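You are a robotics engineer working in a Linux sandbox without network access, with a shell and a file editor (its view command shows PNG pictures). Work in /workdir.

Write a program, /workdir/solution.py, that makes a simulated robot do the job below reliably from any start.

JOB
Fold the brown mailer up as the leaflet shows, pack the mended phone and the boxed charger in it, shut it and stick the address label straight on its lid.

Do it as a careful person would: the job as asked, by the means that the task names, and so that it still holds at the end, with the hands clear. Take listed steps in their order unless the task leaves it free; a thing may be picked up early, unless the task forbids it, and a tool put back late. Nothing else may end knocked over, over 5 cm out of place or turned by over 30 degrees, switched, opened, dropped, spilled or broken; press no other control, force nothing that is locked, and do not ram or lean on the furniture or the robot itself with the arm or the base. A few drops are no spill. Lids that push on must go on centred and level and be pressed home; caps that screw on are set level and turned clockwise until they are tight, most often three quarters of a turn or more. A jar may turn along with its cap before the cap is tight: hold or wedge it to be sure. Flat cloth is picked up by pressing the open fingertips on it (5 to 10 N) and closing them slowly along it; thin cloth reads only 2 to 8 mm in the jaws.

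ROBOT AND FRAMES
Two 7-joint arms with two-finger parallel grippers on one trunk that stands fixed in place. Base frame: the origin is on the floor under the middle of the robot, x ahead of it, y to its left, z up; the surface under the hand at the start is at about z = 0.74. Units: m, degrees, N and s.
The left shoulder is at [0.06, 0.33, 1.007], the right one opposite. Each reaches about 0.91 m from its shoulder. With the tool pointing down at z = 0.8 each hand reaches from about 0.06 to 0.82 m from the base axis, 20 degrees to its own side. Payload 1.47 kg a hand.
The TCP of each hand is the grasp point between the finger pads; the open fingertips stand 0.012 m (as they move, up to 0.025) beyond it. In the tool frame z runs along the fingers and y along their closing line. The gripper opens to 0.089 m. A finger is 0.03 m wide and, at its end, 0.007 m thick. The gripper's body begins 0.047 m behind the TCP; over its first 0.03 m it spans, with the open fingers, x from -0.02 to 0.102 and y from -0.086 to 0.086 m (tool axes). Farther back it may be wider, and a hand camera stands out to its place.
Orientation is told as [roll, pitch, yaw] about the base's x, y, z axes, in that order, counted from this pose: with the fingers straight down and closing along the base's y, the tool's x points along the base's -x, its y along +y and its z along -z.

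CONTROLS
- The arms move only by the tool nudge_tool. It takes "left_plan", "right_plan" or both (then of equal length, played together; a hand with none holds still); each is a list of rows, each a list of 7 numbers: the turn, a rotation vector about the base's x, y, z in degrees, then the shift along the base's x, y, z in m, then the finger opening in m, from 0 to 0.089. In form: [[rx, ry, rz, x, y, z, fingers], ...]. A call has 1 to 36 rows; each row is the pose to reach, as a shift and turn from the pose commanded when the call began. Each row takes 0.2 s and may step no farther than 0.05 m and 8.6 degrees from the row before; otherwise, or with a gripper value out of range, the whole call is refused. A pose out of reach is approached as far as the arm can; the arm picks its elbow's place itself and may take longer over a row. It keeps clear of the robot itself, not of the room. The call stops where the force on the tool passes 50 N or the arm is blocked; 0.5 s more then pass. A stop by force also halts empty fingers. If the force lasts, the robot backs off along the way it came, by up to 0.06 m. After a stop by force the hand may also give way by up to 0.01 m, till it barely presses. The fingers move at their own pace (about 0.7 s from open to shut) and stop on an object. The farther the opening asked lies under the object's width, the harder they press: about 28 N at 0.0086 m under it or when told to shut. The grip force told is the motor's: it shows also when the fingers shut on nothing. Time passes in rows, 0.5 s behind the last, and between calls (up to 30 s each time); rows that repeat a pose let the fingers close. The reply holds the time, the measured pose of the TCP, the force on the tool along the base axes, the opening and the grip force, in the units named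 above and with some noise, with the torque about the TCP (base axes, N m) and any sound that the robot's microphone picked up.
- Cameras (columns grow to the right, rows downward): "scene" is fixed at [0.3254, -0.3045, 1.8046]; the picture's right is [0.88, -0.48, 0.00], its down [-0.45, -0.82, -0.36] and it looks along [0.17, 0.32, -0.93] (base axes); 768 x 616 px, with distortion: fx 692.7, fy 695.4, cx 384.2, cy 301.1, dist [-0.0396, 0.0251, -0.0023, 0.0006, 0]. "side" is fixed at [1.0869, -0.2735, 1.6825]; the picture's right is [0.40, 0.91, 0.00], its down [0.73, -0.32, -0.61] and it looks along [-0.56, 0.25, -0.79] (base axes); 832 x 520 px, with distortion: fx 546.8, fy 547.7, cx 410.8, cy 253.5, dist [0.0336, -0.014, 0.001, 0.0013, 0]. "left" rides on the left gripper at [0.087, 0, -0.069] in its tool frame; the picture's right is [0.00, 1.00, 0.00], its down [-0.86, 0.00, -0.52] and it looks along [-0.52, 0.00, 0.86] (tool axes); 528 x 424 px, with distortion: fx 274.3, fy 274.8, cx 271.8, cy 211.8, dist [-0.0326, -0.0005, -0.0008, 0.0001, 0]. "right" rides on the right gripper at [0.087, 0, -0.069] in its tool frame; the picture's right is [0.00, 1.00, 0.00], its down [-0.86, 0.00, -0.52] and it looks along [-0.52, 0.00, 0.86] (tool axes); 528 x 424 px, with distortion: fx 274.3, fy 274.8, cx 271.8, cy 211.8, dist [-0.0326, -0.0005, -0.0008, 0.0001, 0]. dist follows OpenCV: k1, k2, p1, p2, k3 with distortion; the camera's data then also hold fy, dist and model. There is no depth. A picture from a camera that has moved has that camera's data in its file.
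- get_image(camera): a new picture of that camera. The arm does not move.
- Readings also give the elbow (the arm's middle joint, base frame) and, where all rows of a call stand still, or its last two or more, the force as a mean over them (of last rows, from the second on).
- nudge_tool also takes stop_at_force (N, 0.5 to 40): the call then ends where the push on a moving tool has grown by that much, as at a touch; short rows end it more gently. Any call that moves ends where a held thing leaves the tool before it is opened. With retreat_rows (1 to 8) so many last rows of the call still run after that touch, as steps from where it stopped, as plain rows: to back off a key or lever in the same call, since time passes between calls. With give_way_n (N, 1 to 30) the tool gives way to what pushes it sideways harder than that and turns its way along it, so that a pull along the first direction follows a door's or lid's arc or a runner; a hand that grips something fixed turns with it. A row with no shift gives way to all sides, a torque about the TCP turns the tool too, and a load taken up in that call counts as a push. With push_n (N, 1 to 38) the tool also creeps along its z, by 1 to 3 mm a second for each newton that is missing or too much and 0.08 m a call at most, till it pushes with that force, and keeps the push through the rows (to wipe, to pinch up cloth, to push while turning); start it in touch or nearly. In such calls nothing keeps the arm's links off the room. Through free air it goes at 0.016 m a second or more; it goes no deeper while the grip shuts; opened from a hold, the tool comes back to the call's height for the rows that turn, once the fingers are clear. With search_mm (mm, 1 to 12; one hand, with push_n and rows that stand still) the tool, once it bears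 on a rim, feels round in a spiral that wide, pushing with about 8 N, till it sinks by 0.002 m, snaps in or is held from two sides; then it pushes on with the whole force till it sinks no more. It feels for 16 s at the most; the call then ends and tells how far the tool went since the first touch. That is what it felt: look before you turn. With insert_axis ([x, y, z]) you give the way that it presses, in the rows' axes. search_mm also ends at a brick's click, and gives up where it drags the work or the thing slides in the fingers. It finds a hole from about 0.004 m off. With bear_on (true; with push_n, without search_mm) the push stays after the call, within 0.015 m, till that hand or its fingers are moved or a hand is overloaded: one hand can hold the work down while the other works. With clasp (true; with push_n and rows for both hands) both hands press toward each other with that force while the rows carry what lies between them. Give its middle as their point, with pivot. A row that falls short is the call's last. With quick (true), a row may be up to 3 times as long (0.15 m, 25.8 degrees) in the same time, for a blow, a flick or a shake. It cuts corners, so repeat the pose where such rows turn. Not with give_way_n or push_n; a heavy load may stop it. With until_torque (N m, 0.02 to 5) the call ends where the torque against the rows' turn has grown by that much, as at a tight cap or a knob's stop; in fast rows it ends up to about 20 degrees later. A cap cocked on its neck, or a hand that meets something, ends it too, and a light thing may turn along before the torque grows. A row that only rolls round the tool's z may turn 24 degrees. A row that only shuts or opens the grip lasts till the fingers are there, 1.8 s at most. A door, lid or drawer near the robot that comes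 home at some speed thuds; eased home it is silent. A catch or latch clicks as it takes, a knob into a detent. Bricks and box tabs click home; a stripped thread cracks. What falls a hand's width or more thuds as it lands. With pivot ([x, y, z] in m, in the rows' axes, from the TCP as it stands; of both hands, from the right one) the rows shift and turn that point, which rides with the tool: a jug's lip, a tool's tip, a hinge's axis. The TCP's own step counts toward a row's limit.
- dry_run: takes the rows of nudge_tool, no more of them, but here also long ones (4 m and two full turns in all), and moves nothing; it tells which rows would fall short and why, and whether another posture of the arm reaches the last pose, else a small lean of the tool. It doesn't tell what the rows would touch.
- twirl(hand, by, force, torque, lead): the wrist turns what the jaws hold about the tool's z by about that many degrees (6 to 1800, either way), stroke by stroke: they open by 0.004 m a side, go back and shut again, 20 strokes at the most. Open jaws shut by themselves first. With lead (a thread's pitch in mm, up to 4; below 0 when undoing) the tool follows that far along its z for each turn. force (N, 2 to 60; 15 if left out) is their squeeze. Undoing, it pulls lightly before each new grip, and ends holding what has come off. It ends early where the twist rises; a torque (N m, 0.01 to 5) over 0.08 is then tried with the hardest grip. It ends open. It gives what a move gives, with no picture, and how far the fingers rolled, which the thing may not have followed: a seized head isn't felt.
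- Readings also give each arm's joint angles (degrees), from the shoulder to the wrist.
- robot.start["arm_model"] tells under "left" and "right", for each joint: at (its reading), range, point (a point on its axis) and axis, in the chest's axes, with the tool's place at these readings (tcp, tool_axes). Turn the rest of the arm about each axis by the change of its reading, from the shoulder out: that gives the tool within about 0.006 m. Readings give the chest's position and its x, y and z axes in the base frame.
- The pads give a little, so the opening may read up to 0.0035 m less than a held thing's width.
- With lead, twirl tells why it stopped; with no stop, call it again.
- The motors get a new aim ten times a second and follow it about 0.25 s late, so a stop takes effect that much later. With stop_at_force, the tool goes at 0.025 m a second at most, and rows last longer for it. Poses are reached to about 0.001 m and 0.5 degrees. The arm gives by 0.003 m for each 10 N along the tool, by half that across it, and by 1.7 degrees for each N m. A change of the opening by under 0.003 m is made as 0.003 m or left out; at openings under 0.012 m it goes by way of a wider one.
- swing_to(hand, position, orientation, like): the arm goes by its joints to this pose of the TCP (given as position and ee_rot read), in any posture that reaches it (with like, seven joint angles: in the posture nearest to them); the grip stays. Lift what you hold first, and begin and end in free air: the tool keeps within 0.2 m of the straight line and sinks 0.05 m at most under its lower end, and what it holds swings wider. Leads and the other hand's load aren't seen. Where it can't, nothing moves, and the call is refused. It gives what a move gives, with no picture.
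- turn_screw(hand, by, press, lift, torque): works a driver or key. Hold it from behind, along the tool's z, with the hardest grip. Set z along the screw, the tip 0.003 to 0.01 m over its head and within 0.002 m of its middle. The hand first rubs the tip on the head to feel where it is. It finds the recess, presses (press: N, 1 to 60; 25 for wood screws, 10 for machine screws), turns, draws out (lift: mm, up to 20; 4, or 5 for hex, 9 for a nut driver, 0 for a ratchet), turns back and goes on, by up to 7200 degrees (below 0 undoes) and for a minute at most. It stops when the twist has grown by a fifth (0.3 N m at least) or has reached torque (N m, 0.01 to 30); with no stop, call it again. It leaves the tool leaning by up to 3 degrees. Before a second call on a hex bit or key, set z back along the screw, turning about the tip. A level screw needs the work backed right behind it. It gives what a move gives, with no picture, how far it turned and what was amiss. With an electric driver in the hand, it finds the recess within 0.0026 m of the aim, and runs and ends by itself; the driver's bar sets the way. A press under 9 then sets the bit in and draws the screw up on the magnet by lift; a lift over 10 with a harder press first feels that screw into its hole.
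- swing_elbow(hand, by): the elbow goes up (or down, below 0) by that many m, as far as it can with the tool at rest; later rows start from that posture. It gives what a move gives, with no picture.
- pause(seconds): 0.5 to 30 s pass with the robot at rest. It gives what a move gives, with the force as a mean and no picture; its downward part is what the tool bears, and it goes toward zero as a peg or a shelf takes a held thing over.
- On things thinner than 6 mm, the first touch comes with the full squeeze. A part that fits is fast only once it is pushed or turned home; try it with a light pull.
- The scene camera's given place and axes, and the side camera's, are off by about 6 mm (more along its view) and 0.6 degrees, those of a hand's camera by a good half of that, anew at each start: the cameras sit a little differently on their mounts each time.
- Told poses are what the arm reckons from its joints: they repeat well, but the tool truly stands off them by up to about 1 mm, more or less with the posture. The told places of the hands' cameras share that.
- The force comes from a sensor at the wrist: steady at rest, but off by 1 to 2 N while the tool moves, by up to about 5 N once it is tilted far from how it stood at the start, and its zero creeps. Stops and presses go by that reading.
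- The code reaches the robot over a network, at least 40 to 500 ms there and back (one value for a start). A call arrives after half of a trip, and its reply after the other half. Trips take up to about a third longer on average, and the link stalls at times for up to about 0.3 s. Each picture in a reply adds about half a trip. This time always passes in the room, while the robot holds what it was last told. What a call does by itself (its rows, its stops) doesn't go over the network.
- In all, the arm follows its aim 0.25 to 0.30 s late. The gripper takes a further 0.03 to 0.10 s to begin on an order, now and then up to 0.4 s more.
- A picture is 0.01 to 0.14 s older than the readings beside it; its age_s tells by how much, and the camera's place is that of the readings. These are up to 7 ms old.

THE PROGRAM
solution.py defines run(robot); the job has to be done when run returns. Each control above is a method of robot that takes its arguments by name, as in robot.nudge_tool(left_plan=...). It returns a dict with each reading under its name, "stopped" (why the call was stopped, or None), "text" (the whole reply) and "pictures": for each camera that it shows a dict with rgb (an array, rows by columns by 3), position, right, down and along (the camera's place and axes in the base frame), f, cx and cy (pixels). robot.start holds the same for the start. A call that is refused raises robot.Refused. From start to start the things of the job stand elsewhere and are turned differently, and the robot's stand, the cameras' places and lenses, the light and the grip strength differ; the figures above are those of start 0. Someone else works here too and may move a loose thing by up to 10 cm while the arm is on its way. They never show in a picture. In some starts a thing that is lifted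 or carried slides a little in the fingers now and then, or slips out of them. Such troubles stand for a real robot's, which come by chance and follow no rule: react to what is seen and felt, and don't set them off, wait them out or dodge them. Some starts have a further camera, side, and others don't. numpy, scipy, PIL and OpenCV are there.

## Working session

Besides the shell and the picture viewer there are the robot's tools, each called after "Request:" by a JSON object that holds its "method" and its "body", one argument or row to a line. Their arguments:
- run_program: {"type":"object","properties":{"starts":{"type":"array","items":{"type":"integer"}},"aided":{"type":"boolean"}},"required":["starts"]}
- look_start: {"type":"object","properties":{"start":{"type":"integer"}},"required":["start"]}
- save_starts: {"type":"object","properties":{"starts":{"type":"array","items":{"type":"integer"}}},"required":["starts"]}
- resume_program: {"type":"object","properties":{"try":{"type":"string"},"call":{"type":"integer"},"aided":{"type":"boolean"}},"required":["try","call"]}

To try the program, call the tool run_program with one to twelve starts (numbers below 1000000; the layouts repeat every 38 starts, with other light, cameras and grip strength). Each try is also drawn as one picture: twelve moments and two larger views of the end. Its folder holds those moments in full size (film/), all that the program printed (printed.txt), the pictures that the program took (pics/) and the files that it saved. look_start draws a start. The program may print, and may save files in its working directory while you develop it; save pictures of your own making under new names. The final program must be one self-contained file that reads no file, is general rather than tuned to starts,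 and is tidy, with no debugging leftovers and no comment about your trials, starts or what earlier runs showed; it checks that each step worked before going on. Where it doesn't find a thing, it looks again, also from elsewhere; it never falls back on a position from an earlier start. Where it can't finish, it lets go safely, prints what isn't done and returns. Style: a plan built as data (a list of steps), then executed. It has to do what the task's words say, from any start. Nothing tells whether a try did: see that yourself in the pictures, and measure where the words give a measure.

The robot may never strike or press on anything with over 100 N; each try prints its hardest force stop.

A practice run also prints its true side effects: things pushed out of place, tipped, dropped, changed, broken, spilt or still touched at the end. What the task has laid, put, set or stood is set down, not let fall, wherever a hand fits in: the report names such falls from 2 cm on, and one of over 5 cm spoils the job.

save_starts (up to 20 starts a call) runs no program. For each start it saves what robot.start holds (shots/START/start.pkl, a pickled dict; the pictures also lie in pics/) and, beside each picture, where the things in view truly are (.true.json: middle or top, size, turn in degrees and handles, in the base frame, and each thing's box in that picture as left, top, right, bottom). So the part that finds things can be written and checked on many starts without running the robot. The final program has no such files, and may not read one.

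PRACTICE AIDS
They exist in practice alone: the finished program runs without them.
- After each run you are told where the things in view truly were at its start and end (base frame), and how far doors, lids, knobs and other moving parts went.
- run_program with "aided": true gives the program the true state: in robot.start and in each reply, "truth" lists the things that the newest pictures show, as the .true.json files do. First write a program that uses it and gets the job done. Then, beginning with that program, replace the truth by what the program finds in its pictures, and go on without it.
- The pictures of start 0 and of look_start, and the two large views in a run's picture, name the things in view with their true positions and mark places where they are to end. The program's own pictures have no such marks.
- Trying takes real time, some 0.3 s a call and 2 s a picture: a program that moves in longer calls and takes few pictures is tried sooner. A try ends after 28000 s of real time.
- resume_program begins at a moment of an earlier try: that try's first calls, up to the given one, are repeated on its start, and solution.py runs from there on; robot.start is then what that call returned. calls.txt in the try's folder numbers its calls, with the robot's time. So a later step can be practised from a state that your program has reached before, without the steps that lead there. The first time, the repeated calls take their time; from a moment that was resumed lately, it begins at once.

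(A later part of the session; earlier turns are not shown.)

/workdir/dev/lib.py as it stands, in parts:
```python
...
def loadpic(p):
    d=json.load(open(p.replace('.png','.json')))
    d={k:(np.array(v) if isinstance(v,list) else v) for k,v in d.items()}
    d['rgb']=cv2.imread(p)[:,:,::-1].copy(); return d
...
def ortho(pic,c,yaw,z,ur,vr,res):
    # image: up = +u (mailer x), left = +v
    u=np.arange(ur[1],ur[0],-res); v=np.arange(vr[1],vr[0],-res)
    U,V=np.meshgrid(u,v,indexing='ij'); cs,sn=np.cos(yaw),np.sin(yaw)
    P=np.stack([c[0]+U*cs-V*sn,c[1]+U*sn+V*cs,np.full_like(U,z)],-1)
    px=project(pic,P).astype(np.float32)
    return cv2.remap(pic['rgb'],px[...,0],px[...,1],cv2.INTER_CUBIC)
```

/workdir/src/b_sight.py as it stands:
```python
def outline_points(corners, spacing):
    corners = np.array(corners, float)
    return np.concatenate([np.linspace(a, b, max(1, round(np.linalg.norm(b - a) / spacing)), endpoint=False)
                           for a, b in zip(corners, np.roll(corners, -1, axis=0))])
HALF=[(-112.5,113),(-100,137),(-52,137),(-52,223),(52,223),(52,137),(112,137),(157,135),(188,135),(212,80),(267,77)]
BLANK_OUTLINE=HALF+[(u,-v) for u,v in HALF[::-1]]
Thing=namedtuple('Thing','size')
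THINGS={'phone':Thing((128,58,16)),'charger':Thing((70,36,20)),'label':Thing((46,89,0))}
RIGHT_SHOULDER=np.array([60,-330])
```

```bash
cd /workdir; sed -n 325,448p src/c_steps.py; cat src/h_truth.py; cat src/mk
```

```text
    arms.settle(RIGHT, at(194, 104, 140), at(200, 104, 55))
    arms.go(RIGHT, *map(on_wing, range(37, 90, 4)), *map(on_back, range(93, 130, 4)),
            on_back(128, 100, 60), on_back(130, 54, 25), step=15, dwell=1)
    arms.go(RIGHT, at(25, 25, 43), at(15, 25, 30), step=12, dwell=1)
    arms.go(RIGHT, at(10, 25, 30), step=1, dwell=6, push_n=28)
    arms.go(RIGHT, at(18, 25, 38), at(35, 25, 50), at(70, 25, 55), at(150, 25, 55), at(150, 104, 130), step=20)
    arms.go(RIGHT, at(140, 200, 200), at(0, 210, 200))
    arms.lift(LEFT)
    arms.go(LEFT, box.pose(LEFT, (-70, 20, 130), -85, (-55, 0)))


def stand_front_wall(job):
    """Scoop the front wall up at the table's edge and bend it over the floor."""
    arms = job.arms
    arms.travel(LEFT, scoop(job.box, LEFT, -75, 42, 115))
    arms.go(LEFT, scoop(job.box, LEFT, -125, 42, 40))
    job.hold(BASE, RIGHT)
    if abs(job.box.x - job.sight.edge - 82) > 8:
        slide_tray(job, Frame(job.sight.edge + 80, job.box.y, 0))
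    box = job.box

    def under(points):
        return [scoop(box, LEFT, u, 42, z) for u, z in points]

    arms.settle(LEFT, *under([(-125, 40), (-125, -17)]))
    arms.go(LEFT, *under([(-97, -17), (-97, 10)] + arc((-51.5, 1.5), 50, range(25, 134, 6), -1, 2)), step=12, dwell=1)
    arms.go(LEFT, shifted(arms.pose[LEFT], (6, 0, -5)), step=1, dwell=4, push_n=24, insert_axis=[0, 0, -1])
    arms.go(LEFT, *under(arc((-51.5, 1.5), 50, range(125, 64, -15), -1, 2) + [(-110, 70), (-95, 100)]),
            scoop(box, LEFT, -75, 100, 125))
    park(job, LEFT)


def fold_ear(job, hand, end):
    """Push one ear (end: -1 front, 1 back) far into the tray from the side, so that it springs back to square."""
    arms = job.arms
    job.hold(BASE, -hand)
    slide_tray(job, side_place(job, hand))
    box, dodge = job.box, 20 if end > 0 else 0

    def at(inward, v, z=31, away=0):
        away -= np.interp(box.x, (310, 370), (12, 0)) if end < 0 else 0
        return box.pose(hand, (end * (51.5 - inward), v, z), 100 + away, (-away, 55 - abs(away) / 6), point=(15, 0, 0))

    if arms.pose[hand][2] > TABLE + 100:
        arms.travel(hand, at(40 if end < 0 else 63, 190, 160))
    arms.go(hand, at(-30, 150, 70 if end < 0 else 80), at(-30, 150, 50), at(-32, 127), dwell=1)
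    arms.go(hand, at(-8, 127), at(10, 124), at(24, 110, 34), at(34, 91, 38, dodge / 4), at(35, 73, 37, dodge * 0.6),
            at(27, 62, 34, dodge), at(15, 56, 31, dodge), step=10, dwell=2)
    arms.go(hand, at(27, 62, 34, dodge), at(35, 74, 35, dodge * 0.6), at(38, 84, 80, dodge * 0.6), at(38, 150, 80), step=20)


def raise_side(job, hand):
    """Scoop one side's flap up at the table's edge, so that it stays aslant."""
    arms = job.arms
    job.hold(BASE, -hand)
    slide_tray(job, side_place(job, hand))
    box = job.box

    def at(u, v, z):
        return scoop(box, hand, u, v, z, 170, -14)

    def lifting(angles):
        return [at(-36, v, z - 14) for v, z in arc((93.3, 1.5), 53, angles, 1, 6)]

    if arms.pose[hand][2] < TABLE + 100:
        arms.go(hand, box.pose(hand, (-11.5, 190, 160), 100, (0, 55), point=(15, 0, 0)))
    arms.travel(hand, at(-30, 150, 135))
    arms.settle(hand, at(-60, 146, 80), at(-66, 146, 30), at(-66, 146, -17))
    arms.go(hand, at(-38, 146, -17), *lifting(range(5, 81, 5)), step=10, dwell=1)
    arms.go(hand, *lifting((70, 55, 40, 25)), at(-75, 146, 20), at(-75, 140, 80), at(-60, 140, 150), step=25)


def roll_side(job, hand, grip):
    """Raise one outer wall, roll the inner wall over the ears and press its tab into the slot."""
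    arms = job.arms
    job.hold(grip, -hand)
    box = job.box

    def pushing(v, z, lean, opening):
        """The inner fingertip is at (v, z)."""
        return box.pose(hand, (6, v, z), 180, (0, lean), opening, (0, -opening / 2, 0))

    def straddling(angle, radius, outer):
        """One finger lies on the outer wall at this height, the other is at this angle and radius from its top."""
        inner, outer = np.array([93.3 - radius * sind(angle), 62.5 + radius * cosd(angle)]), np.array([95, outer])
        gap = inner - outer
        return box.pose(hand, (6, *(inner + outer) / 2), 180, (0, np.degrees(np.arctan2(gap[1], -gap[0]))), np.hypot(*gap))

    def on_outer_wall(lean, height, opening):
        at = (6, 93.3 + height * sind(lean) + 1.5 * cosd(lean), 1.5 + height * cosd(lean) - 1.5 * sind(lean))
        return box.pose(hand, at, 180, (0, lean), opening, (0, -opening / 2, 0))

    def inside(z, v, lean=0, opening=89, yaw=200, u=12):
        return box.pose(hand, (u, v, z), yaw, (0, lean), opening, (15, opening / 2, 0))

    def entering(v, z, lean, opening):
        return box.pose(hand, (6, v + opening / 2 * cosd(lean), z - opening / 2 * sind(lean)), 180, (0, lean), opening)

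    arms.travel(hand, entering(215, 150, 40, 0))
    arms.go(hand, entering(235, 100, 40, 0), entering(228, 32, 40, 0))
    arms.go(hand, *itertools.starmap(entering, ((208, 35, 40, 0), (196, 56, 42, 0), (174, 82, 48, 10), (152, 99, 54, 25),
                                                (128, 106, 60, 45), (104, 96, 60, 45), (78, 86, 60, 45))), step=12, dwell=1)
    arms.go(hand, *itertools.starmap(straddling, ((60, 30, 45), (90, 30, 45), (105, 30, 41), (120, 30, 39), (135, 31, 38),
                                                  (146, 30, 38))), step=6, turn=6, dwell=1)
    job.note('first push')
    # Squeezing the free end toward the outer wall moves the bend from the top crease into the inner one.
    arms.go(hand, on_outer_wall(2, 42, 45), on_outer_wall(8, 50, 80), on_outer_wall(20, 55, 80), step=10)
    arms.go(hand, on_outer_wall(20, 55, 68), gripped(on_outer_wall(20, 55, 63), 52), step=3, dwell=3)
    job.note('squeezed')
    arms.go(hand, gripped(on_outer_wall(20, 48, 63), 57), gripped(on_outer_wall(20, 30, 62), 56),
            gripped(on_outer_wall(20, 16, 58), 52), step=6, dwell=1)
    job.note('dragged')
    arms.go(hand, on_outer_wall(20, 24, 60), on_outer_wall(20, 26, 80), step=5, dwell=1)
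    arms.go(hand, on_outer_wall(20, 52, 82), straddling(68, 75, 50), straddling(45, 66, 48), straddling(45, 45, 46), step=12, dwell=1)
    arms.go(hand, straddling(75, 44, 45), straddling(100, 41, 43), step=8, dwell=1)
    arms.go(hand, straddling(120, 37, 40), straddling(135, 33, 38), straddling(146, 30, 38), step=6, turn=6, dwell=1)
    job.note('second push')
    # The inner finger leads the tab over the slot while the open hand's knuckle presses on the ridge.
    arms.go(hand, inside(37, 77, 0, 30, 180, 22), inside(37, 77, 0, 55, 185, 20), inside(34, 77), inside(22, 78, -3),
            inside(18, 87, -7), inside(15, 94, -8), step=7, turn=4, dwell=2)
    clicks = arms.clicks
    for depth in (-2, -8, -13, -17):
        arms.go(hand, inside(depth, 95, -8), step=3, dwell=1)
# ======== dev hook: truth in place of sight, with recording
import pickle,time
LOG=open('log.txt','w') if not globals().get('FAKE') else None
def log(*a):
    if LOG: print(*a,file=LOG,flush=True)
SH={'front wall':'F','back wall':'B','lid':'lid','tuck flap':'tuck','left front ear':'lfe','right front ear':'rfe','left back ear':'lbe','right back ear':'rbe','left outer wall':'lo','left wall top':'lt','left inner wall':'li','right outer wall':'ro','right wall top':'rt','right inner wall':'ri','left lid wing':'lw','right lid wing':'rw'}
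TN={'phone':('mended phone',90),'charger':('boxed charger',0),'label':('address label',90)}
EDGES={0:330,1:380,2:430,3:330,4:430,5:430,6:380,7:280,8:430,9:280,10:330,11:380,12:480,13:380,14:380,15:430,16:330,17:480,18:280,19:380,20:280,21:280,22:280,23:430,24:380,25:280,26:330,27:430,28:280,29:380,30:280,31:380,32:330,33:430,34:330,35:330,36:380,37:380}
def true_frame(T):
    m=T['brown mailer']; yaw=m['yaw']+90
    pts=[(T['brown mailer '+k]['pivot'][:2],v) for k,v in (('left outer wall',(0,.0933)),('right outer wall',(0,-.0933)),('front wall',(-.0515,0)),('back wall',(.0515,0))) if 'pivot' in T.get('brown mailer '+k,{})]+[(m['centre'][:2],(0,0))]
    A=np.array([p for p,_ in pts]); B=np.array([v for _,v in pts])
    if np.ptp(B,axis=0).max()>0.15:
        a=A-A.mean(0); c=B-B.mean(0); yaw=np.degrees(np.arctan2((c[:,0]*a[:,1]-c[:,1]*a[:,0]).sum(),(a*c).sum()))
    o=1000*(A.mean(0)-rot(Z,yaw)[:2,:2]@B.mean(0))
    return Frame(o[0],o[1],wrap(yaw))
def true_folds(T): return {k:T['brown mailer '+k]['now'] for k in SH if 'now' in T.get('brown mailer '+k,{})}
def true_thing(T,name):
    t=T[TN[name][0]]; return Frame(1000*t['centre'][0],1000*t['centre'][1],wrap(t['yaw']+TN[name][1])),1000*t['foot_top_z'][0]-TABLE
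def hands(arms,F):
    out=''
    for h in SIDE:
        p,R=arms.measured(h); out+=' | %s %.0f %.0f %.0f F%.1f %.1f %.1f o%.1f'%(SIDE[h][0],*F.local(p+R[:,2]*finger_length(arms.opening(h))),*arms.force(h),arms.opening(h))
    return out
def describe(T):
    if 'brown mailer' not in T: return 'no mailer in view'
    F=true_frame(T); return '%.1f %.1f %.1f t%d '%(F.x,F.y,F.yaw,T['brown mailer'].get('tilt',0))+' '.join('%s=%.0f'%(SH[k],v) for k,v in true_folds(T).items() if abs(v)>1.5)
def caller():
    import traceback
    return '/'.join(f.name for f in traceback.extract_stack()[-7:-2] if f.name not in('run','attempt','see','<module>','hold','track','grab'))[-40:]
class TruthSight:
    def __init__(s,robot,arms):
        s.robot,s.arms=robot,arms; s.T={t['name']:t for t in robot.start.get('truth',[])}; s.folds={k:0 for k in SH}; s.rec=[]; s.n=0
        s.box=true_frame(s.T); s.first=dict(s.T)
        s.edge=EDGES[min(range(38),key=lambda k:np.hypot(*(np.array(LABELS[k])-s.T['address label']['centre'][:2])))] if 'address label' in s.T else None
    def grab(s,kind,cams=('scene','side','left','right'),**extra):
        T={}; P={}
        for c in cams:
            try: r=s.robot.get_image(camera=c)
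            except s.robot.Refused: continue
            T.update({t['name']:t for t in r['truth']}); P[c]=s.n; s.n+=1
        s.T.update(T)
        for k,v in T.items(): s.first.setdefault(k,v)
        s.rec.append(dict(kind=kind,where=caller(),pics=P,truth=T,now={k:v for k,v in s.arms.now.items() if k not in('pictures','truth')},prior=(s.box.x,s.box.y,s.box.yaw),**extra))
        pickle.dump(dict(rec=s.rec,start={k:v for k,v in s.robot.start.items() if k!='pictures'}),open('rec.pkl','wb'))
        log('%3d %5.0fs %s [%s]'%(len(s.rec)-1,s.arms.now['clock'],kind,s.rec[-1]['where']),describe(T),hands(s.arms,s.box))
        return T
    def track(s,folds):
        T=s.grab('track',folds=folds); s.folds.update(folds); s.folds.update(true_folds(T))
        if 'brown mailer' in T: s.box=true_frame(T)
    def find(s,name):
        s.grab('find',('scene','side','left' if name=='label' else 'right'),name=name); log('    ',{k:v for k,v in s.T[TN[name][0]].items() if k not in('box','size')})
        return true_thing(s.T,name)
    def obstacles(s):
        out=[]; T=s.T
        if 'address label' in T: L=true_thing(T,'label')[0]; out.append((Frame(*L.place((48,0,0))[:2],L.yaw),(72,60),76))
        for n in('phone','charger'):
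            if TN[n][0] in T: out.append((true_thing(T,n)[0],np.array(THINGS[n].size[:2])/2,26))
        if 'yellow job board' in T: b=T['yellow job board']; out.append((Frame(1000*b['centre'][0],1000*b['centre'][1],b['yaw']),(53,130),6))
        return out
    def survey(s,arms):
        T=s.grab('survey'); s.box=true_frame(s.T); c=s.box.place((50,0,0))
        if s.edge is None: s.edge=EDGES[min(range(38),key=lambda k:np.hypot(*(np.array(LABELS[k])-s.T['address label']['centre'][:2])))]
        for dx,dy,z,yaw in((0,170,220,270),(70,130,190,180),(-60,150,190,75),(-20,170,190,180)):
            arms.move({h:[ROOM.pose(h,(min(c[0]+dx,610),h*c[1]+dy,z),yaw,opening=89)] for h in SIDE},dwell=1); s.grab('survey',('left','right')) if dx!=-20 else 0
Sight=TruthSight
def _note(job,tag):
    if globals().get('FAKE'): return
    s=job.sight; s.grab('note '+tag,('side',))
Job.note=_note
class Spy:
    def __init__(s,r): s.r=r; s.start=r.start; s.Refused=r.Refused
    def __getattr__(s,n):
        f=getattr(s.r,n)
        def g(**k):
            try: r=f(**k)
            except s.Refused as e: log('   REFUSED',n,str(e)[:300]); raise
            if n!='get_image':
                notes=[l for l in r['text'].split('\n') if not l.startswith(('clock','left_','right_','chest','left joints','right joints','stops so far','hardest','truth'))]
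                if notes: log('   note[%s]:'%caller(),str(notes)[:260])
                if r['left_elbow'][1]>.43: log('   ELBOW',caller(),r['left_elbow'])
            return r
        return g
_run=run; _attempt=attempt
def attempt(job,step):
    log('==',step.name); amiss=_attempt(job,step)
    if amiss: log('   AMISS',amiss)
    return amiss
def run(robot):
    t=time.time(); _run(robot if globals().get('FAKE') else Spy(robot)); log('real',time.time()-t)
LABELS= [[0.502, 0.331], [0.616, 0.173], [0.596, 0.28], [0.504, 0.202], [0.684, 0.404], [0.672, 0.381], [0.579, 0.26], [0.504, 0.223], [0.684, 0.229], [0.431, 0.402], [0.506, 0.347], [0.581, 0.311], [0.74, 0.292], [0.601, 0.309], [0.58, 0.275], [0.631, 0.422], [0.439, 0.382], [0.67, 0.39], [0.531, 0.442], [0.567, 0.328], [0.426, 0.228], [0.484, 0.349], [0.5, 0.268], [0.548, 0.277], [0.535, 0.402], [0.488, 0.351], [0.554, 0.17], [0.633, 0.249], [0.515, 0.382], [0.51, 0.375], [0.438, 0.235], [0.582, 0.309], [0.532, 0.259], [0.561, 0.376], [0.38, 0.245], [0.577, 0.299], [0.631, 0.357], [0.59, 0.198]]
#!/bin/sh
cd /workdir/src; cat a_base.py b_sight.py c_steps.py "$@" > ../solution.py; python3 -c "compile(open('../solution.py').read(),'s','exec')"; date
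```

```bash
cd /workdir; cat dev/fake2.py; ls runs | tail -12; ls runs/083_start12 | head -20; cat runs/083_start12/log.txt | cut -c1-230 | head -90
```

```text
"""offline kinematic + clearance check of solution.py on layouts: fake2.py 0 5 ..."""
import sys,io,contextlib,traceback; sys.path.insert(0,'/workdir/dev')
from kin import *
G={'__name__':'sol','FAKE':1}; exec(''.join(open('/workdir/src/'+f).read() for f in('a_base.py','b_sight.py','c_steps.py','h_truth.py')),G)
DOWN=G['DOWN']; Frame=G['Frame']
def hull(g):
    P=[(x,y*(g/2+6),24) for x in(-15,15) for y in(-1,1)]+[(x,y*(52+g*.38),-38) for x in(-15,15) for y in(-1,1)]+[(x,y,z) for x in(-20,38) for y in(-52,0,52) for z in(-49,-90)]
    P+=[(x,y,z) for x in(70,110) for y in(-20,20) for z in(-69,-104)]+[(-62,y,z) for y in(-25,25) for z in(-84,-126)]+[(x,y,z) for x,y in((45,0),(-45,0),(0,45),(0,-45)) for z in(-140,-200,-250)]
    return np.array(P,float)
def where():
    st=[f for f in traceback.extract_stack() if f.filename=='<string>' and f.name not in('move','go','settle','press','lift','swing','travel','run','_run','attempt','<module>','bear','hold')]
    return '/'.join('%s:%d'%(f.name,f.lineno) for f in st[-2:])
class Fake:
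    class Refused(Exception): pass
    def __init__(s,n):
        s.start=start(5); s.j={h:np.array(s.start[h+'_joint angles'],float) for h in('left','right')}; s.g={h:0.0887 for h in s.j}; s.t=0; s.n=n
        s.aim={h:fk(h,s.j[h])[:2] for h in s.j}; s.seen={}; s.start.update(s.read())
    def warn(s,k,val,msg=''):
        w=(where(),k)
        if w not in s.seen or val>s.seen[w][0]: s.seen[w]=(val,msg)
    def read(s):
        d={'stopped':None,'text':'clock','clock':s.t}; w=where()
        for h in s.j:
            p,R=s.aim[h]; pt=fk(h,s.j[h])[3]; g=s.g[h]
            if g==0: g=.009 if 'side_wall' in w else .003
            if 'pack' in w and g<.06: g+=.012
            d.update({h+'_position':p,h+'_ee_rot':Rot.from_matrix(R@DOWN).as_euler('xyz',degrees=True),h+'_ft_force':[0,0,0],h+'_ft_torque':[0,0,0],h+'_opening':g,h+'_joint angles':s.j[h],h+'_elbow':pt[3],h+'_finger_force':0})
        return d
    def check(s,h,e,swing=False):
        j=s.j[h]; p,M,_,pt=fk(h,j); js=h[0]+str(j.round().astype(int))
        if e>.002: s.warn('reach',1000*e,js)
        if j[3]>171: s.warn('J4',j[3],js)
        if abs(j[6])>170: s.warn('J7',abs(j[6]),js)
        if h=='left' and pt[3:7,1].max()>.43: s.warn('wall',1000*pt[3:7,1].max(),js)
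        W=1000*p+hull(1000*s.g[h])@M.T; w=where()
        for k,(F,half,top) in enumerate(s.sight.obstacles()):
            if ('pack' in w and top<30) or ('label' in w and top>70 and h=='left' and not swing): continue
            L=F.local(W); d=np.maximum((np.abs(L[:,:2])-half).max(1),L[:,2]-top).min()
            if d<3: s.warn('hit%d'%top,-d,h)
        o='left' if h=='right' else 'right'; O=1000*s.aim[o][0]+hull(1000*s.g[o])@s.aim[o][1].T
        d=np.linalg.norm(W[:,None]-O,axis=2).min()
        if d<(40 if swing else 22) and not('stand_' in w and not swing) and 'roll_side' not in w: s.warn('other',-d,h)
        if swing:
            u,v,z=s.sight.box.local(W).T
            if ((z<80)&(u>-115)&(abs(v)<200)).any(): s.warn('swing low',-z.min(),h)
            if s.sight.folds['back wall']>60 and s.sight.folds['lid']<60 and ((z<225)&(u>40)&(abs(v)<145)&(u<130)).any(): s.warn('swing lid',0,h)
    def nudge_tool(s,left_plan=None,right_plan=None,**kw):
        plans={h:p for h,p in(('left',left_plan),('right',right_plan)) if p}; base=dict(s.aim)
        for i in range(len(left_plan or right_plan)):
            for h,plan in plans.items():
                p0,R0=base[h]; r=plan[i]; p=p0+r[3:6]; R=Rot.from_rotvec(np.radians(r[:3])).as_matrix()@R0; last=s.aim[h]
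                if np.linalg.norm(p-last[0])>.05 or np.linalg.norm(G['turn_between'](R,last[1]))>8.6: s.warn('STEP',0)
                s.j[h],e=ik(h,p,R,s.j[h],12); s.aim[h]=p,R; s.g[h]=r[6]; s.check(h,e)
        s.t+=.2*len(left_plan or right_plan)+.8
        return s.read()
    def swing_to(s,hand,position,orientation,like):
        h=hand; R=Rot.from_euler('xyz',orientation,degrees=True).as_matrix()@DOWN; j0=s.j[h]
        j1,e=ik(h,np.array(position),R,like)
        for t in np.linspace(0,1,16): s.j[h]=j0+(j1-j0)*t; s.check(h,e,True)
        s.aim[h]=np.array(position),R; s.t+=1+np.abs(j1-j0).max()/55
        return s.read()
class Sight(G['TruthSight']):
    def __init__(s,robot,arms):
        s.robot,s.arms=robot,arms; s.T=T=truth(robot.n); s.folds={k:0 for k in G['SH']}; s.box=G['true_frame'](T); s.edge=G['EDGES'][robot.n]; robot.sight=s; s.trail=[]
        p,c=[np.array(T[n]['centre']) for n in('mended phone','boxed charger')]
        T.setdefault('yellow job board',dict(centre=p+(c-p)*55/117,yaw=T['mended phone']['yaw']))
    def grab(s,*a,**k): return {}
    def track(s,folds):
        s.folds.update(folds); w=where()
        if 'slide_tray' in w or 'drag' in w:
            if 'slide' in w and s.box.distance(s.goal)<10: s.box=s.goal
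        if not s.trail or s.trail[-1]!=(round(s.box.x),round(s.box.y)): s.trail.append((round(s.box.x),round(s.box.y)))
G['Sight']=Sight
_slide=G['slide_tray']
def slide(job,goal): job.sight.goal=goal; _slide(job,goal)
G['slide_tray']=slide
_rw=G['roomy_way']
def rw(job,a,b):
    w=_rw(job,a,b); c=max(G['crowding'](job,f,G['FLAT_BLANK'],0) for f in w)
    if c>0: job.robot.warn('drag brush',c)
    return w
G['roomy_way']=rw
ALL={}; V='-v' in sys.argv
for n in [int(x) for x in sys.argv[1:] if x!='-v']:
    f=Fake(n); out=io.StringIO()
    with contextlib.redirect_stdout(out): G['run'](f)
    bad=[l for l in out.getvalue().split('\n') if l and not l.endswith(': done')][:1]
    if V or bad: print('== layout',n,'edge',f.sight.edge,'time %.0f'%f.t,f.sight.trail,bad)
    for (w,k),(v,m) in f.seen.items():
        if k=='J4' and v<175 or k=='other' and v<-30: continue
        ALL.setdefault((w,k),[]).append('%d:%.0f'%(n,v)+(' '+m if V else ''))
for k,v in sorted(ALL.items()): print(*k,' '.join(v))
080_start5
081_start5
082_start0
082_start13
082_start17
082_start21
082_start34
082_start9
083_start0
083_start1
083_start12
083_start22
calls.txt
film
film.png
log.txt
pics
printed.txt
rec.pkl
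solution.py
== find the things
  0     8s survey [survey/survey] 586.1 -29.0 4.3 t0   | l -137 270 230 F-0.1 -0.1 0.0 o88.8 | r -170 -189 230 F0.6 -0.1 -0.2 o88.8
  1    12s survey [survey/survey] 586.0 -29.0 4.3 t0   | l 37 171 220 F0.2 0.0 0.2 o88.8 | r 11 -167 220 F-0.1 -0.8 -0.3 o88.8
  2    16s survey [survey/survey] 586.0 -29.0 4.3 t0   | l 33 132 190 F-0.1 0.1 0.1 o88.8 | r 14 -128 190 F0.1 0.1 0.0 o88.8
  3    21s survey [survey/survey] 586.1 -29.0 4.3 t0   | l 1 154 190 F0.1 0.0 0.2 o88.8 | r -22 -145 190 F-0.4 -0.3 0.0 o88.8
  4    25s track [] 586.0 -29.0 4.3 t0   | l 37 171 190 F0.1 0.0 0.0 o88.8 | r 12 -167 190 F0.0 0.5 0.1 o88.8
== crease the back wall
  5    30s track [crease_back_wall/drag_blank] 586.0 -29.0 4.3 t0   | l 11 150 190 F0.0 -0.1 0.3 o0.0 | r -12 -150 190 F0.4 0.0 0.0 o0.0
  6    33s track [crease_back_wall/drag_blank] 586.2 -29.2 4.2 t0   | l 29 100 45 F0.0 -0.3 0.3 o0.0 | r 21 -100 45 F-0.2 0.3 0.3 o0.0
  7    45s track [crease_back_wall/drag_blank] 566.6 -106.7 0.9 t0   | l 26 92 44 F-0.1 0.0 0.1 o0.0 | r 17 -108 46 F-0.3 0.1 0.0 o0.0
  8    54s track [crease_back_wall/drag_blank] 563.4 -108.6 0.4 t0   | l 25 100 41 F0.0 -0.1 0.1 o0.0 | r 23 -101 43 F0.4 -0.3 -0.2 o0.0
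  9    62s track [crease_back_wall/drag_blank] 562.4 -109.3 0.3 t0   | l 25 100 41 F0.0 -0.2 -0.1 o0.0 | r 24 -100 44 F0.5 -0.1 0.1 o0.0
 10    74s track [crease_back_wall] 565.5 -108.9 0.0 t0   | l -136 44 20 F0.4 -0.5 -1.1 o0.0 | r 96 -48 8 F-6.2 -1.9 19.7 o52.0
   note[crease_back_wall/lift/settle/go/move]: ['stopped in row 3 (right hand): the held thing left the tool; the commanded pose is now the measured one']
 11    99s track [] 566.2 -105.3 -2.0 t0 B=36  | l -79 43 104 F0.5 -0.5 -1.0 o0.0 | r 41 -170 190 F0.1 0.2 0.4 o0.0
== stand the back wall up
 12   114s track [stand_back_wall] 567.6 -107.2 -1.6 t0 B=35  | l -28 -22 9 F-4.9 6.8 22.9 o0.0 | r 149 -104 201 F0.2 0.0 0.2 o0.0
 13   139s track [] 566.2 -105.1 -2.0 t0 B=81  | l -71 20 130 F0.6 -0.4 -1.2 o0.0 | r -9 -211 179 F0.0 0.1 0.3 o0.0
== stand the front wall up
 14   154s track [stand_front_wall/take_base] 566.2 -105.1 -2.0 t0 B=81 rbe=-12  | l -136 43 30 F0.5 -0.3 -1.0 o0.0 | r -10 -200 200 F0.1 -0.1 -0.2 o0.0
 15   161s track [stand_front_wall/take_base] 567.3 -104.9 -2.0 t0 B=78 lbe=-12 rbe=-12  | l -136 43 30 F0.6 -0.5 -1.1 o0.0 | r 18 -48 5 F-6.9 -1.6 19.9 o46.4
 16   179s track [] 572.2 -104.2 -3.0 t0 F=77 B=78 lbe=-12 rbe=-12  | l -38 229 200 F-0.1 0.1 0.0 o0.0 | r 21 -49 5 F-1.3 -0.8 19.5 o46.0
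== fold the left front ear in
   note[fold_ear/slide_tray/go/move]: ['stopped in row 8 (right hand): the held thing left the tool; the commanded pose is now the measured one']
 17   188s track [fold_ear/slide_tray] 525.0 -99.3 -5.0 t0 F=76 B=76 lbe=-12 rbe=-12  | l 28 230 200 F-0.1 -0.2 0.1 o0.0 | r 13 -50 5 F3.9 0.1 8.8 o41.3
 18   192s track [fold_ear/slide_tray] 513.5 -102.0 -3.0 t0 F=76 B=76 rbe=-12  | l 29 230 200 F-0.2 0.0 0.0 o0.0 | r 1 -56 5 F3.1 1.0 8.3 o41.3
 19   195s track [fold_ear/slide_tray] 510.6 -102.9 -2.0 t0 F=76 B=75 rbe=-12  | l 29 230 200 F-0.1 0.0 0.1 o0.0 | r -2 -58 5 F2.7 1.8 8.8 o41.5
 20   198s track [fold_ear/slide_tray] 509.6 -103.7 -2.0 t0 F=76 B=75 rbe=-12  | l 29 230 200 F-0.2 0.0 0.1 o0.0 | r -3 -60 5 F0.9 2.7 9.5 o41.5
 21   202s track [fold_ear/slide_tray] 508.4 -104.7 -1.0 t0 F=76 B=75 rbe=-12  | l 29 230 200 F-0.2 0.0 0.0 o0.0 | r -3 -62 5 F1.3 2.9 8.0 o41.5
 22   205s track [fold_ear/slide_tray] 508.4 -104.7 -1.0 t0 F=76 B=75 rbe=-12  | l 25 230 200 F-0.1 0.0 0.1 o0.0 | r -3 -62 5 F-1.7 1.1 13.2 o42.0
 23   220s track [] 508.8 -105.0 -1.2 t0 F=68 B=75 lfe=86 lbe=-12 rbe=-12  | l -17 159 68 F0.3 0.4 -0.8 o0.0 | r -3 -62 5 F-1.3 0.7 14.7 o42.0
== fold the left back ear in
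 24   225s track [fold_ear/slide_tray] 508.8 -105.0 -1.2 t0 F=68 B=75 lfe=86 lbe=-12 rbe=-12  | l -13 159 68 F-0.1 0.3 -0.5 o0.0 | r -3 -62 5 F-0.8 1.7 11.0 o41.5
 25   228s track [fold_ear/slide_tray] 508.8 -105.0 -1.2 t0 F=68 B=75 lfe=86 lbe=-12 rbe=-12  | l -13 159 68 F-0.1 0.4 -0.5 o0.0 | r -3 -62 5 F0.1 2.5 8.8 o41.5
 26   230s track [fold_ear/slide_tray] 508.6 -105.0 -1.0 t0 F=68 B=75 lfe=86 lbe=-12 rbe=-12  | l -13 159 68 F-0.1 0.5 -0.6 o0.0 | r -3 -63 5 F-0.3 2.5 8.8 o41.5
 27   234s track [fold_ear/slide_tray] 508.6 -105.0 -1.0 t0 F=68 B=75 lfe=86 lbe=-12 rbe=-12  | l -17 159 68 F-0.1 0.4 -0.5 o0.0 | r -2 -63 5 F-3.9 0.4 14.3 o42.0
 28   245s track [] 508.6 -105.2 -1.0 t0 F=69 B=72 lbe=78 rbe=-12  | l 11 159 68 F-0.1 0.5 -0.2 o0.0 | r -2 -63 5 F-2.5 0.8 14.1 o42.0
== raise the left side
 29   263s track [] 510.8 -106.7 -2.0 t0 F=69 B=72 lfe=86 rbe=-12  | l -71 145 141 F0.4 0.0 -0.8 o0.0 | r -0 -64 5 F-0.8 -0.2 14.3 o42.0
== fold the right front ear in
   note[release_base/lift/settle/go/move]: ['stopped in row 3 (right hand): the held thing left the tool; the commanded pose is now the measured one']
 30   275s track [fold_ear/take_base] 510.0 -107.0 -1.8 t0 lfe=86 rbe=-12 lo=38  | l -9 200 200 F-0.7 0.0 0.3 o0.0 | r -15 -200 180 F-0.5 -0.1 0.1 o0.0
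 31   282s track [fold_ear/take_base] 511.7 -108.3 -2.0 t0 F=69 B=72 lfe=86 lbe=78 rbe=-12 lo=37  | l 2 34 3 F-5.6 3.8 19.5 o45.6 | r -15 -199 181 F-0.3 -0.4 0.4 o0.0
   note[fold_ear/slide_tray/go/move]: ['stopped in row 8 (left hand): the held thing left the tool; the commanded pose is now the measured one']
 32   292s track [fold_ear/slide_tray] 512.4 -80.3 -2.0 t0 F=69 B=72 lfe=67 lbe=78 lo=33  | l 1 38 3 F-0.7 -2.3 7.7 o44.9 | r -19 -255 180 F-0.3 -0.4 0.0 o0.0
 33   296s track [fold_ear/slide_tray] 508.8 -61.1 -1.0 t0 F=68 B=71 lfe=51 lbe=78 lo=10  | l -6 72 3 F0.3 -2.6 7.9 o44.9 | r -19 -256 180 F-0.4 -0.3 -0.1 o0.0
 34   300s track [fold_ear/slide_tray] 508.8 -61.1 -1.0 t0 F=68 B=71 lfe=51 lbe=78  | l -8 81 2 F-1.3 -2.0 13.3 o45.1 | r -16 -245 180 F-0.3 -0.4 0.0 o0.0
 35   312s track [] 510.4 -60.0 -0.2 t0 F=67 B=71 lfe=54 rfe=90 lbe=78  | l -7 82 2 F-0.6 -0.9 13.4 o45.1 | r -16 -159 68 F0.2 -0.2 0.2 o0.0
== fold the right back ear in
 36   323s track [] 510.2 -59.6 -0.6 t0 F=67 B=71 lfe=54 lbe=78 rbe=80  | l -8 81 2 F-0.9 -0.4 13.8 o45.1 | r 11 -159 68 F-0.6 -0.2 -0.4 o0.0
== raise the right side
 37   342s track [] 517.9 -56.8 4.0 t0 F=66 B=71 lfe=57 rfe=90 lbe=78 rbe=80  | l -7 85 1 F0.3 3.4 13.4 o46.0 | r -71 -144 140 F-0.1 -0.3 0.0 o0.0
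== roll the right wall down and lock it
   note[release_base/lift/settle/go/move]: ['stopped in row 3 (left hand): the held thing left the tool; the commanded pose is now the measured one']
 38   353s track [roll_side/take_ears] 514.2 -54.3 6.0 t0 F=66 lfe=67 rfe=90 rbe=80  | l -10 200 200 F-0.6 0.3 0.4 o0.0 | r -90 -140 140 F-0.2 -0.3 0.3 o0.0
 39   367s track [roll_side/take_ears] 516.5 -59.2 5.0 t0 F=92 B=89 lid=-4 lfe=79 rfe=90 lbe=92 lo=7  | l 1 80 41 F-4.9 5.5 25.1 o18.0 | r -92 -140 141 F-0.2 -0.3 0.4 o0.0
 40   382s note first push [roll_side/_note] 516.9 -60.1 4.9 t0 B=90 lfe=79 rfe=90 lbe=92 rbe=88 lo=7  | l -2 85 40 F-4.2 4.2 26.0 o18.4 | r 6 -86 38 F0.2 -1.7 0.6 o18.0
 41   388s note squeezed [roll_side/_note] 517.1 -60.1 5.0 t0 F=92 lfe=79 rfe=90 lbe=92 rbe=80 lo=7  | l -1 84 40 F-4.0 3.8 25.9 o18.4 | r 7 -83 60 F0.0 0.2 -0.1 o51.6
 42   390s note dragged [roll_side/_note] 517.2 -60.1 4.9 t0 B=90 lfe=79 rfe=90 lbe=92 rbe=84 lo=7  | l -1 84 40 F-3.5 3.5 25.4 o18.4 | r 8 -74 27 F0.5 -1.6 3.9 o53.6
 43   400s note second push [roll_side/_note] 517.7 -60.8 4.7 t0 B=90 lfe=78 rfe=90 lbe=92 rbe=88 lo=7  | l -1 84 40 F-3.5 3.8 25.4 o18.4 | r 6 -85 38 F0.1 -2.2 -0.3 o18.7
 44   407s note lock [roll_side/_note] 517.8 -60.9 4.9 t0 F=91 lfe=79 rfe=86 lbe=92 rbe=80 lo=9  | l -2 84 40 F-3.8 3.0 25.2 o18.7 | r -15 -128 8 F-1.6 1.0 9.0 o90.0
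 45   409s note lock [roll_side/_note] 518.1 -60.9 4.9 t0 F=91 lfe=79 rfe=86 lbe=92 rbe=80 lo=9  | l -2 84 40 F-3.5 2.8 25.3 o18.7 | r -14 -126 6 F-3.6 2.7 15.2 o89.5
 46   410s note lock [roll_side/_note] 518.1 -60.9 4.9 t0 F=91 lfe=79 rfe=86 lbe=92 rbe=80 lo=9  | l -2 84 40 F-3.2 2.6 24.8 o18.7 | r -13 -124 4 F-4.7 4.8 19.9 o89.2
 47   412s note lock [roll_side/_note] 518.1 -60.9 4.9 t0 F=92 lfe=78 rfe=87 lbe=92 rbe=80 lo=7  | l -2 84 40 F-2.6 2.5 24.4 o18.7 | r -12 -124 4 F-7.9 3.3 26.7 o88.8
 48   417s track [] 518.3 -61.0 5.0 t0 F=92 B=90 lid=-4 lfe=78 lbe=92 lo=8  | l -2 84 40 F-4.1 3.1 25.2 o18.7 | r -20 -180 180 F0.1 0.2 -0.5 o88.8
== roll the left wall down and lock it
 49   423s track [roll_side/take_side_wall] 517.1 -60.1 6.0 t0 lfe=73 rfe=86 rbe=80  | l -26 203 184 F-0.5 0.4 0.4 o0.0 | r -10 -170 170 F0.0 -0.4 0.3 o39.6
   AMISS the side wall is not between the fingers
== roll the left wall down and lock it
 50   440s track [roll_side/take_side_wall] 516.9 -58.8 7.0 t0 F=77 B=81 lid=-9 rfe=86 rbe=80  | l -19 203 242 F-0.5 1.0 0.7 o13.9 | r -10 -170 170 F-0.2 0.0 0.4 o40.4
   AMISS the side wall is not between the fingers
== roll the left wall down and lock it
 51   454s track [roll_side/take_side_wall] 517.8 -57.7 8.0 t0 F=77 B=73 lid=-9 rfe=89 rbe=79  | l -15 202 242 F-0.6 0.8 0.5 o13.9 | r -10 -170 170 F-0.2 -0.3 0.3 o39.6
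   AMISS the side wall is not between the fingers
real 1563.3225762844086
```

```bash
cd /workdir; cat dev/kin.py | head -40; cat dev/lib.py | head -60; cat dev/mont.py; ls shots/18 shots/18/pics; ls runs/081_start5/pics | head -30; nproc; free -g
```

```text
import sys; sys.path.insert(0,'/workdir/dev')
from lib import *
from scipy.spatial.transform import Rotation as Rot
AM=start(5)['arm_model']
def fk(h,q):
    m=AM[h]; R=np.eye(3); t=np.zeros(3); ax=[];pt=[]
    for i in range(7):
        a=np.array(m['axis'][i]); a/=np.linalg.norm(a); p=np.array(m['point'][i])
        ax.append(R@a); pt.append(R@p+t)
        Ri=Rot.from_rotvec(a*np.radians(q[i]-m['at'][i])).as_matrix(); t=R@(p-Ri@p)+t; R=R@Ri
    o=np.array([0,0,1.007])
    return R@np.array(m['tcp'])+t+o,R@np.array(m['tool_axes']).T,np.array(ax),np.array(pt)+o
RANGE=np.array(AM['left']['range'])
def ik(h,p,R,q,it=60):
    q=np.array(q,float)
    for _ in range(it):
        pp,RR,ax,pt=fk(h,q); e=np.r_[p-pp,0.2*Rot.from_matrix(R@RR.T).as_rotvec()]
        if np.abs(e).max()<2e-4: break
        J=np.vstack([np.cross(ax,pp-pt).T,0.2*ax.T])
        w=np.clip((RANGE[:,1]-q)*(q-RANGE[:,0])/1500,0.02,1); Jw=J*w
        d=w*(Jw.T@np.linalg.solve(Jw@Jw.T+1e-4*np.eye(6),e)); d*=min(1,0.3/np.abs(d).max())
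        q=np.clip(q+np.degrees(d),RANGE[:,0],RANGE[:,1])
    return q,np.linalg.norm(e)
def best(h,p,R,n=6):
    sg=1 if h=='left' else -1; out=[]
    az=np.degrees(np.arctan2(p[1]-0.33*sg,p[0]-0.06))*(-sg)
    for j7 in(0,-120,120):
        q,e=ik(h,p,R,[az,20,0,70,0,50,j7]); out.append((round(e,3),np.abs(q[[2,4,6]]).max(),q))
    out.sort(key=lambda x:x[:2]); return out[0][2],out[0][0]
import json,glob,pickle,numpy as np,cv2
def truth(s):
    T={}
    for f in glob.glob(f'/workdir/shots/{s}/pics/*.true.json'):
        for t in json.load(open(f))['things']: T[t['name']]=t
    return T
def start(s): return pickle.load(open(f'/workdir/shots/{s}/start.pkl','rb'))
def loadpic(p):
    d=json.load(open(p.replace('.png','.json')))
    d={k:(np.array(v) if isinstance(v,list) else v) for k,v in d.items()}
    d['rgb']=cv2.imread(p)[:,:,::-1].copy(); return d
def project(pic,P):
    P=np.asarray(P,float); d=P-np.asarray(pic['position'])
    z=d@np.asarray(pic['along']); x=d@np.asarray(pic['right'])/z; y=d@np.asarray(pic['down'])/z
    k1,k2,p1,p2,k3=pic.get('dist',[0]*5); r2=x*x+y*y; g=1+k1*r2+k2*r2*r2+k3*r2**3
    xd=x*g+2*p1*x*y+p2*(r2+2*x*x); yd=y*g+p1*(r2+2*y*y)+2*p2*x*y
    return np.stack([pic['f']*xd+pic['cx'],pic.get('fy',pic['f'])*yd+pic['cy']],-1)
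def ortho(pic,c,yaw,z,ur,vr,res):
    # image: up = +u (mailer x), left = +v
    u=np.arange(ur[1],ur[0],-res); v=np.arange(vr[1],vr[0],-res)
    U,V=np.meshgrid(u,v,indexing='ij'); cs,sn=np.cos(yaw),np.sin(yaw)
    P=np.stack([c[0]+U*cs-V*sn,c[1]+U*sn+V*cs,np.full_like(U,z)],-1)
    px=project(pic,P).astype(np.float32)
    return cv2.remap(pic['rgb'],px[...,0],px[...,1],cv2.INTER_CUBIC)
import sys,cv2,glob,numpy as np
sys.path.insert(0,'/workdir/dev')
from lib import *
# usage: mont.py run idx... ; crops around the box
run=glob.glob('/workdir/runs/%s_*'%sys.argv[1])[0]; fs=sorted(glob.glob(run+'/pics/*.png')); ims=[]
for i in sys.argv[2:]:
    f=fs[int(i)]; p=loadpic(f); im=p['rgb'][:,:,::-1]
    if 'side' in f or 'scene' in f:
        c=project(p,[0.5,0,0.8]).astype(int); x,y=max(0,c[0]-150),max(0,c[1]-120); im=im[y:y+240,x:x+300]
    im=cv2.resize(im,(600,480),interpolation=cv2.INTER_CUBIC); cv2.putText(im,f.split('/')[-1],(5,20),0,0.6,(0,255,255),2); ims.append(im)
n=3 if len(ims)>4 or len(ims)==3 else 2
ims+=[ims[0]*0]*(-len(ims)%n)
cv2.imwrite('/workdir/dev/m.png',np.vstack([np.hstack(ims[i:i+n]) for i in range(0,len(ims),n)]))
shots/18:
pics
start.pkl

shots/18/pics:
000_left.json
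000_left.png
000_left.true.json
000_right.json
000_right.png
000_right.true.json
000_scene.json
000_scene.png
000_scene.true.json
000_side.json
000_side.png
000_side.true.json
377_scene.json
377_scene.png
378_side.json
378_side.png
382_side.json
382_side.png
384_side.json
384_side.png
386_side.json
386_side.png
388_side.json
388_side.png
390_side.json
390_side.png
392_right.json
392_right.png
393_side.json
393_side.png
395_right.json
395_right.png
398_right.json
398_right.png
399_side.json
399_side.png
402_right.json
402_right.png
403_side.json
403_side.png
405_right.json
405_right.png
2
               total        used        free      shared  buff/cache   available
Mem:               3           0           3           0           0           3
Swap:              0           0           0
```

```bash
cd /workdir; cat > dev/grid.py <<'E'
import sys,cv2,numpy as np
# grid.py ncols width files...
n=int(sys.argv[1]); w=int(sys.argv[2]); ims=[]
for f in sys.argv[3:]:
    im=cv2.imread(f); im=cv2.resize(im,(w,int(w*0.8)),interpolation=cv2.INTER_AREA); cv2.putText(im,f[-28:],(3,14),0,0.45,(0,255,255),1); ims.append(im)
ims+=[ims[0]*0]*(-len(ims)%n)
cv2.imwrite('/workdir/dev/m.png',np.vstack([np.hstack(ims[i:i+n]) for i in range(0,len(ims),n)]))
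E
python3 dev/grid.py 3 600 shots/{18,5,9,21,34,12}/pics/000_scene.png
```

```text
(no output)
```

View /workdir/dev/m.png

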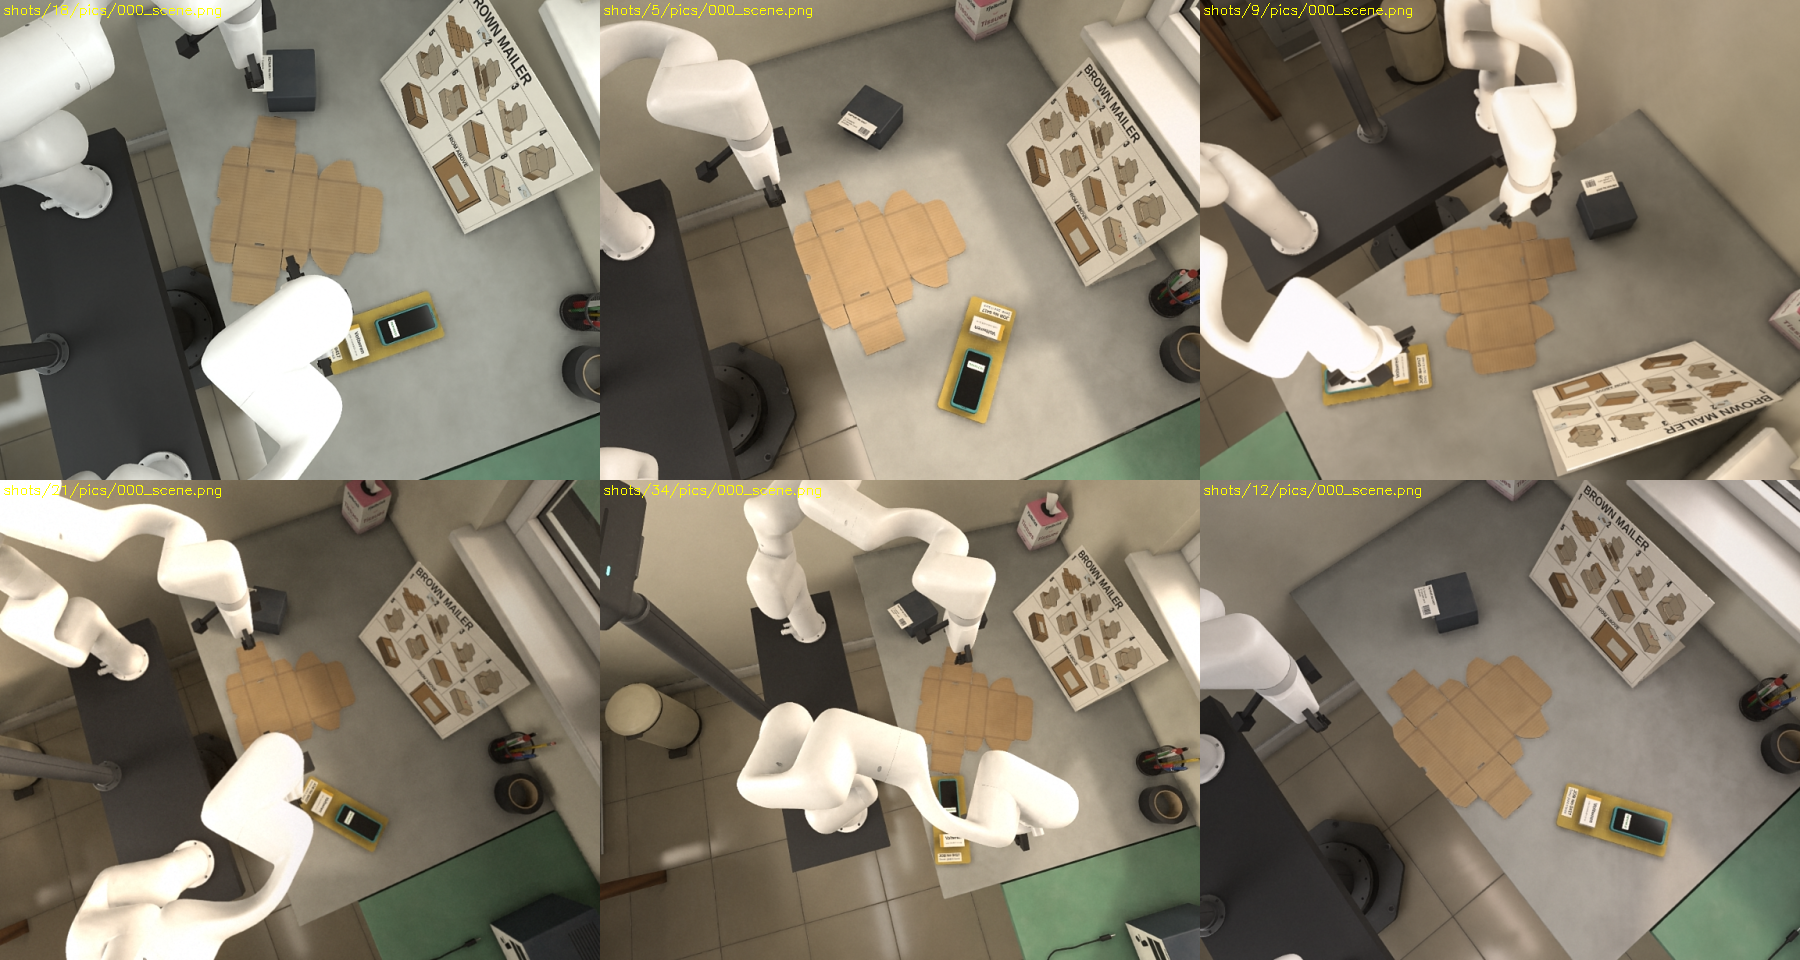

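```bash
cd /workdir; cat > /tmp/w.py <<'E'
import sys; sys.path.insert(0,'/workdir/dev')
from lib import *
ims=[]
for s in (18,5,9,34,12,21,15,17,1,3,26,37):
    best=None
    for c in('scene','side'):
        f=f'/workdir/shots/{s}/pics/000_{c}.png'
        try: p=loadpic(f)
        except: continue
        im=ortho(p,(0,0),0,0.74,(0.25,1.0),(0.2,0.8),0.003)[:,:,::-1].copy()
        for y in(.5,.6,.7): cv2.line(im,(int((0.8-y)/.003),0),(int((0.8-y)/.003),8),(0,0,255),1); cv2.line(im,(int((0.8-y)/.003),242),(int((0.8-y)/.003),250),(0,0,255),1)
        cv2.putText(im,f'{s}{c}',(100,20),0,0.5,(0,255,255),1)
        if best is None or (im.sum(2)>0).mean()>(best.sum(2)>0).mean(): best=im
    ims.append(best)
cv2.imwrite('/workdir/dev/m.png',np.vstack([np.hstack(ims[i:i+6]) for i in(0,6)]))
E
python3 /tmp/w.py
```

```text
(no output)
```

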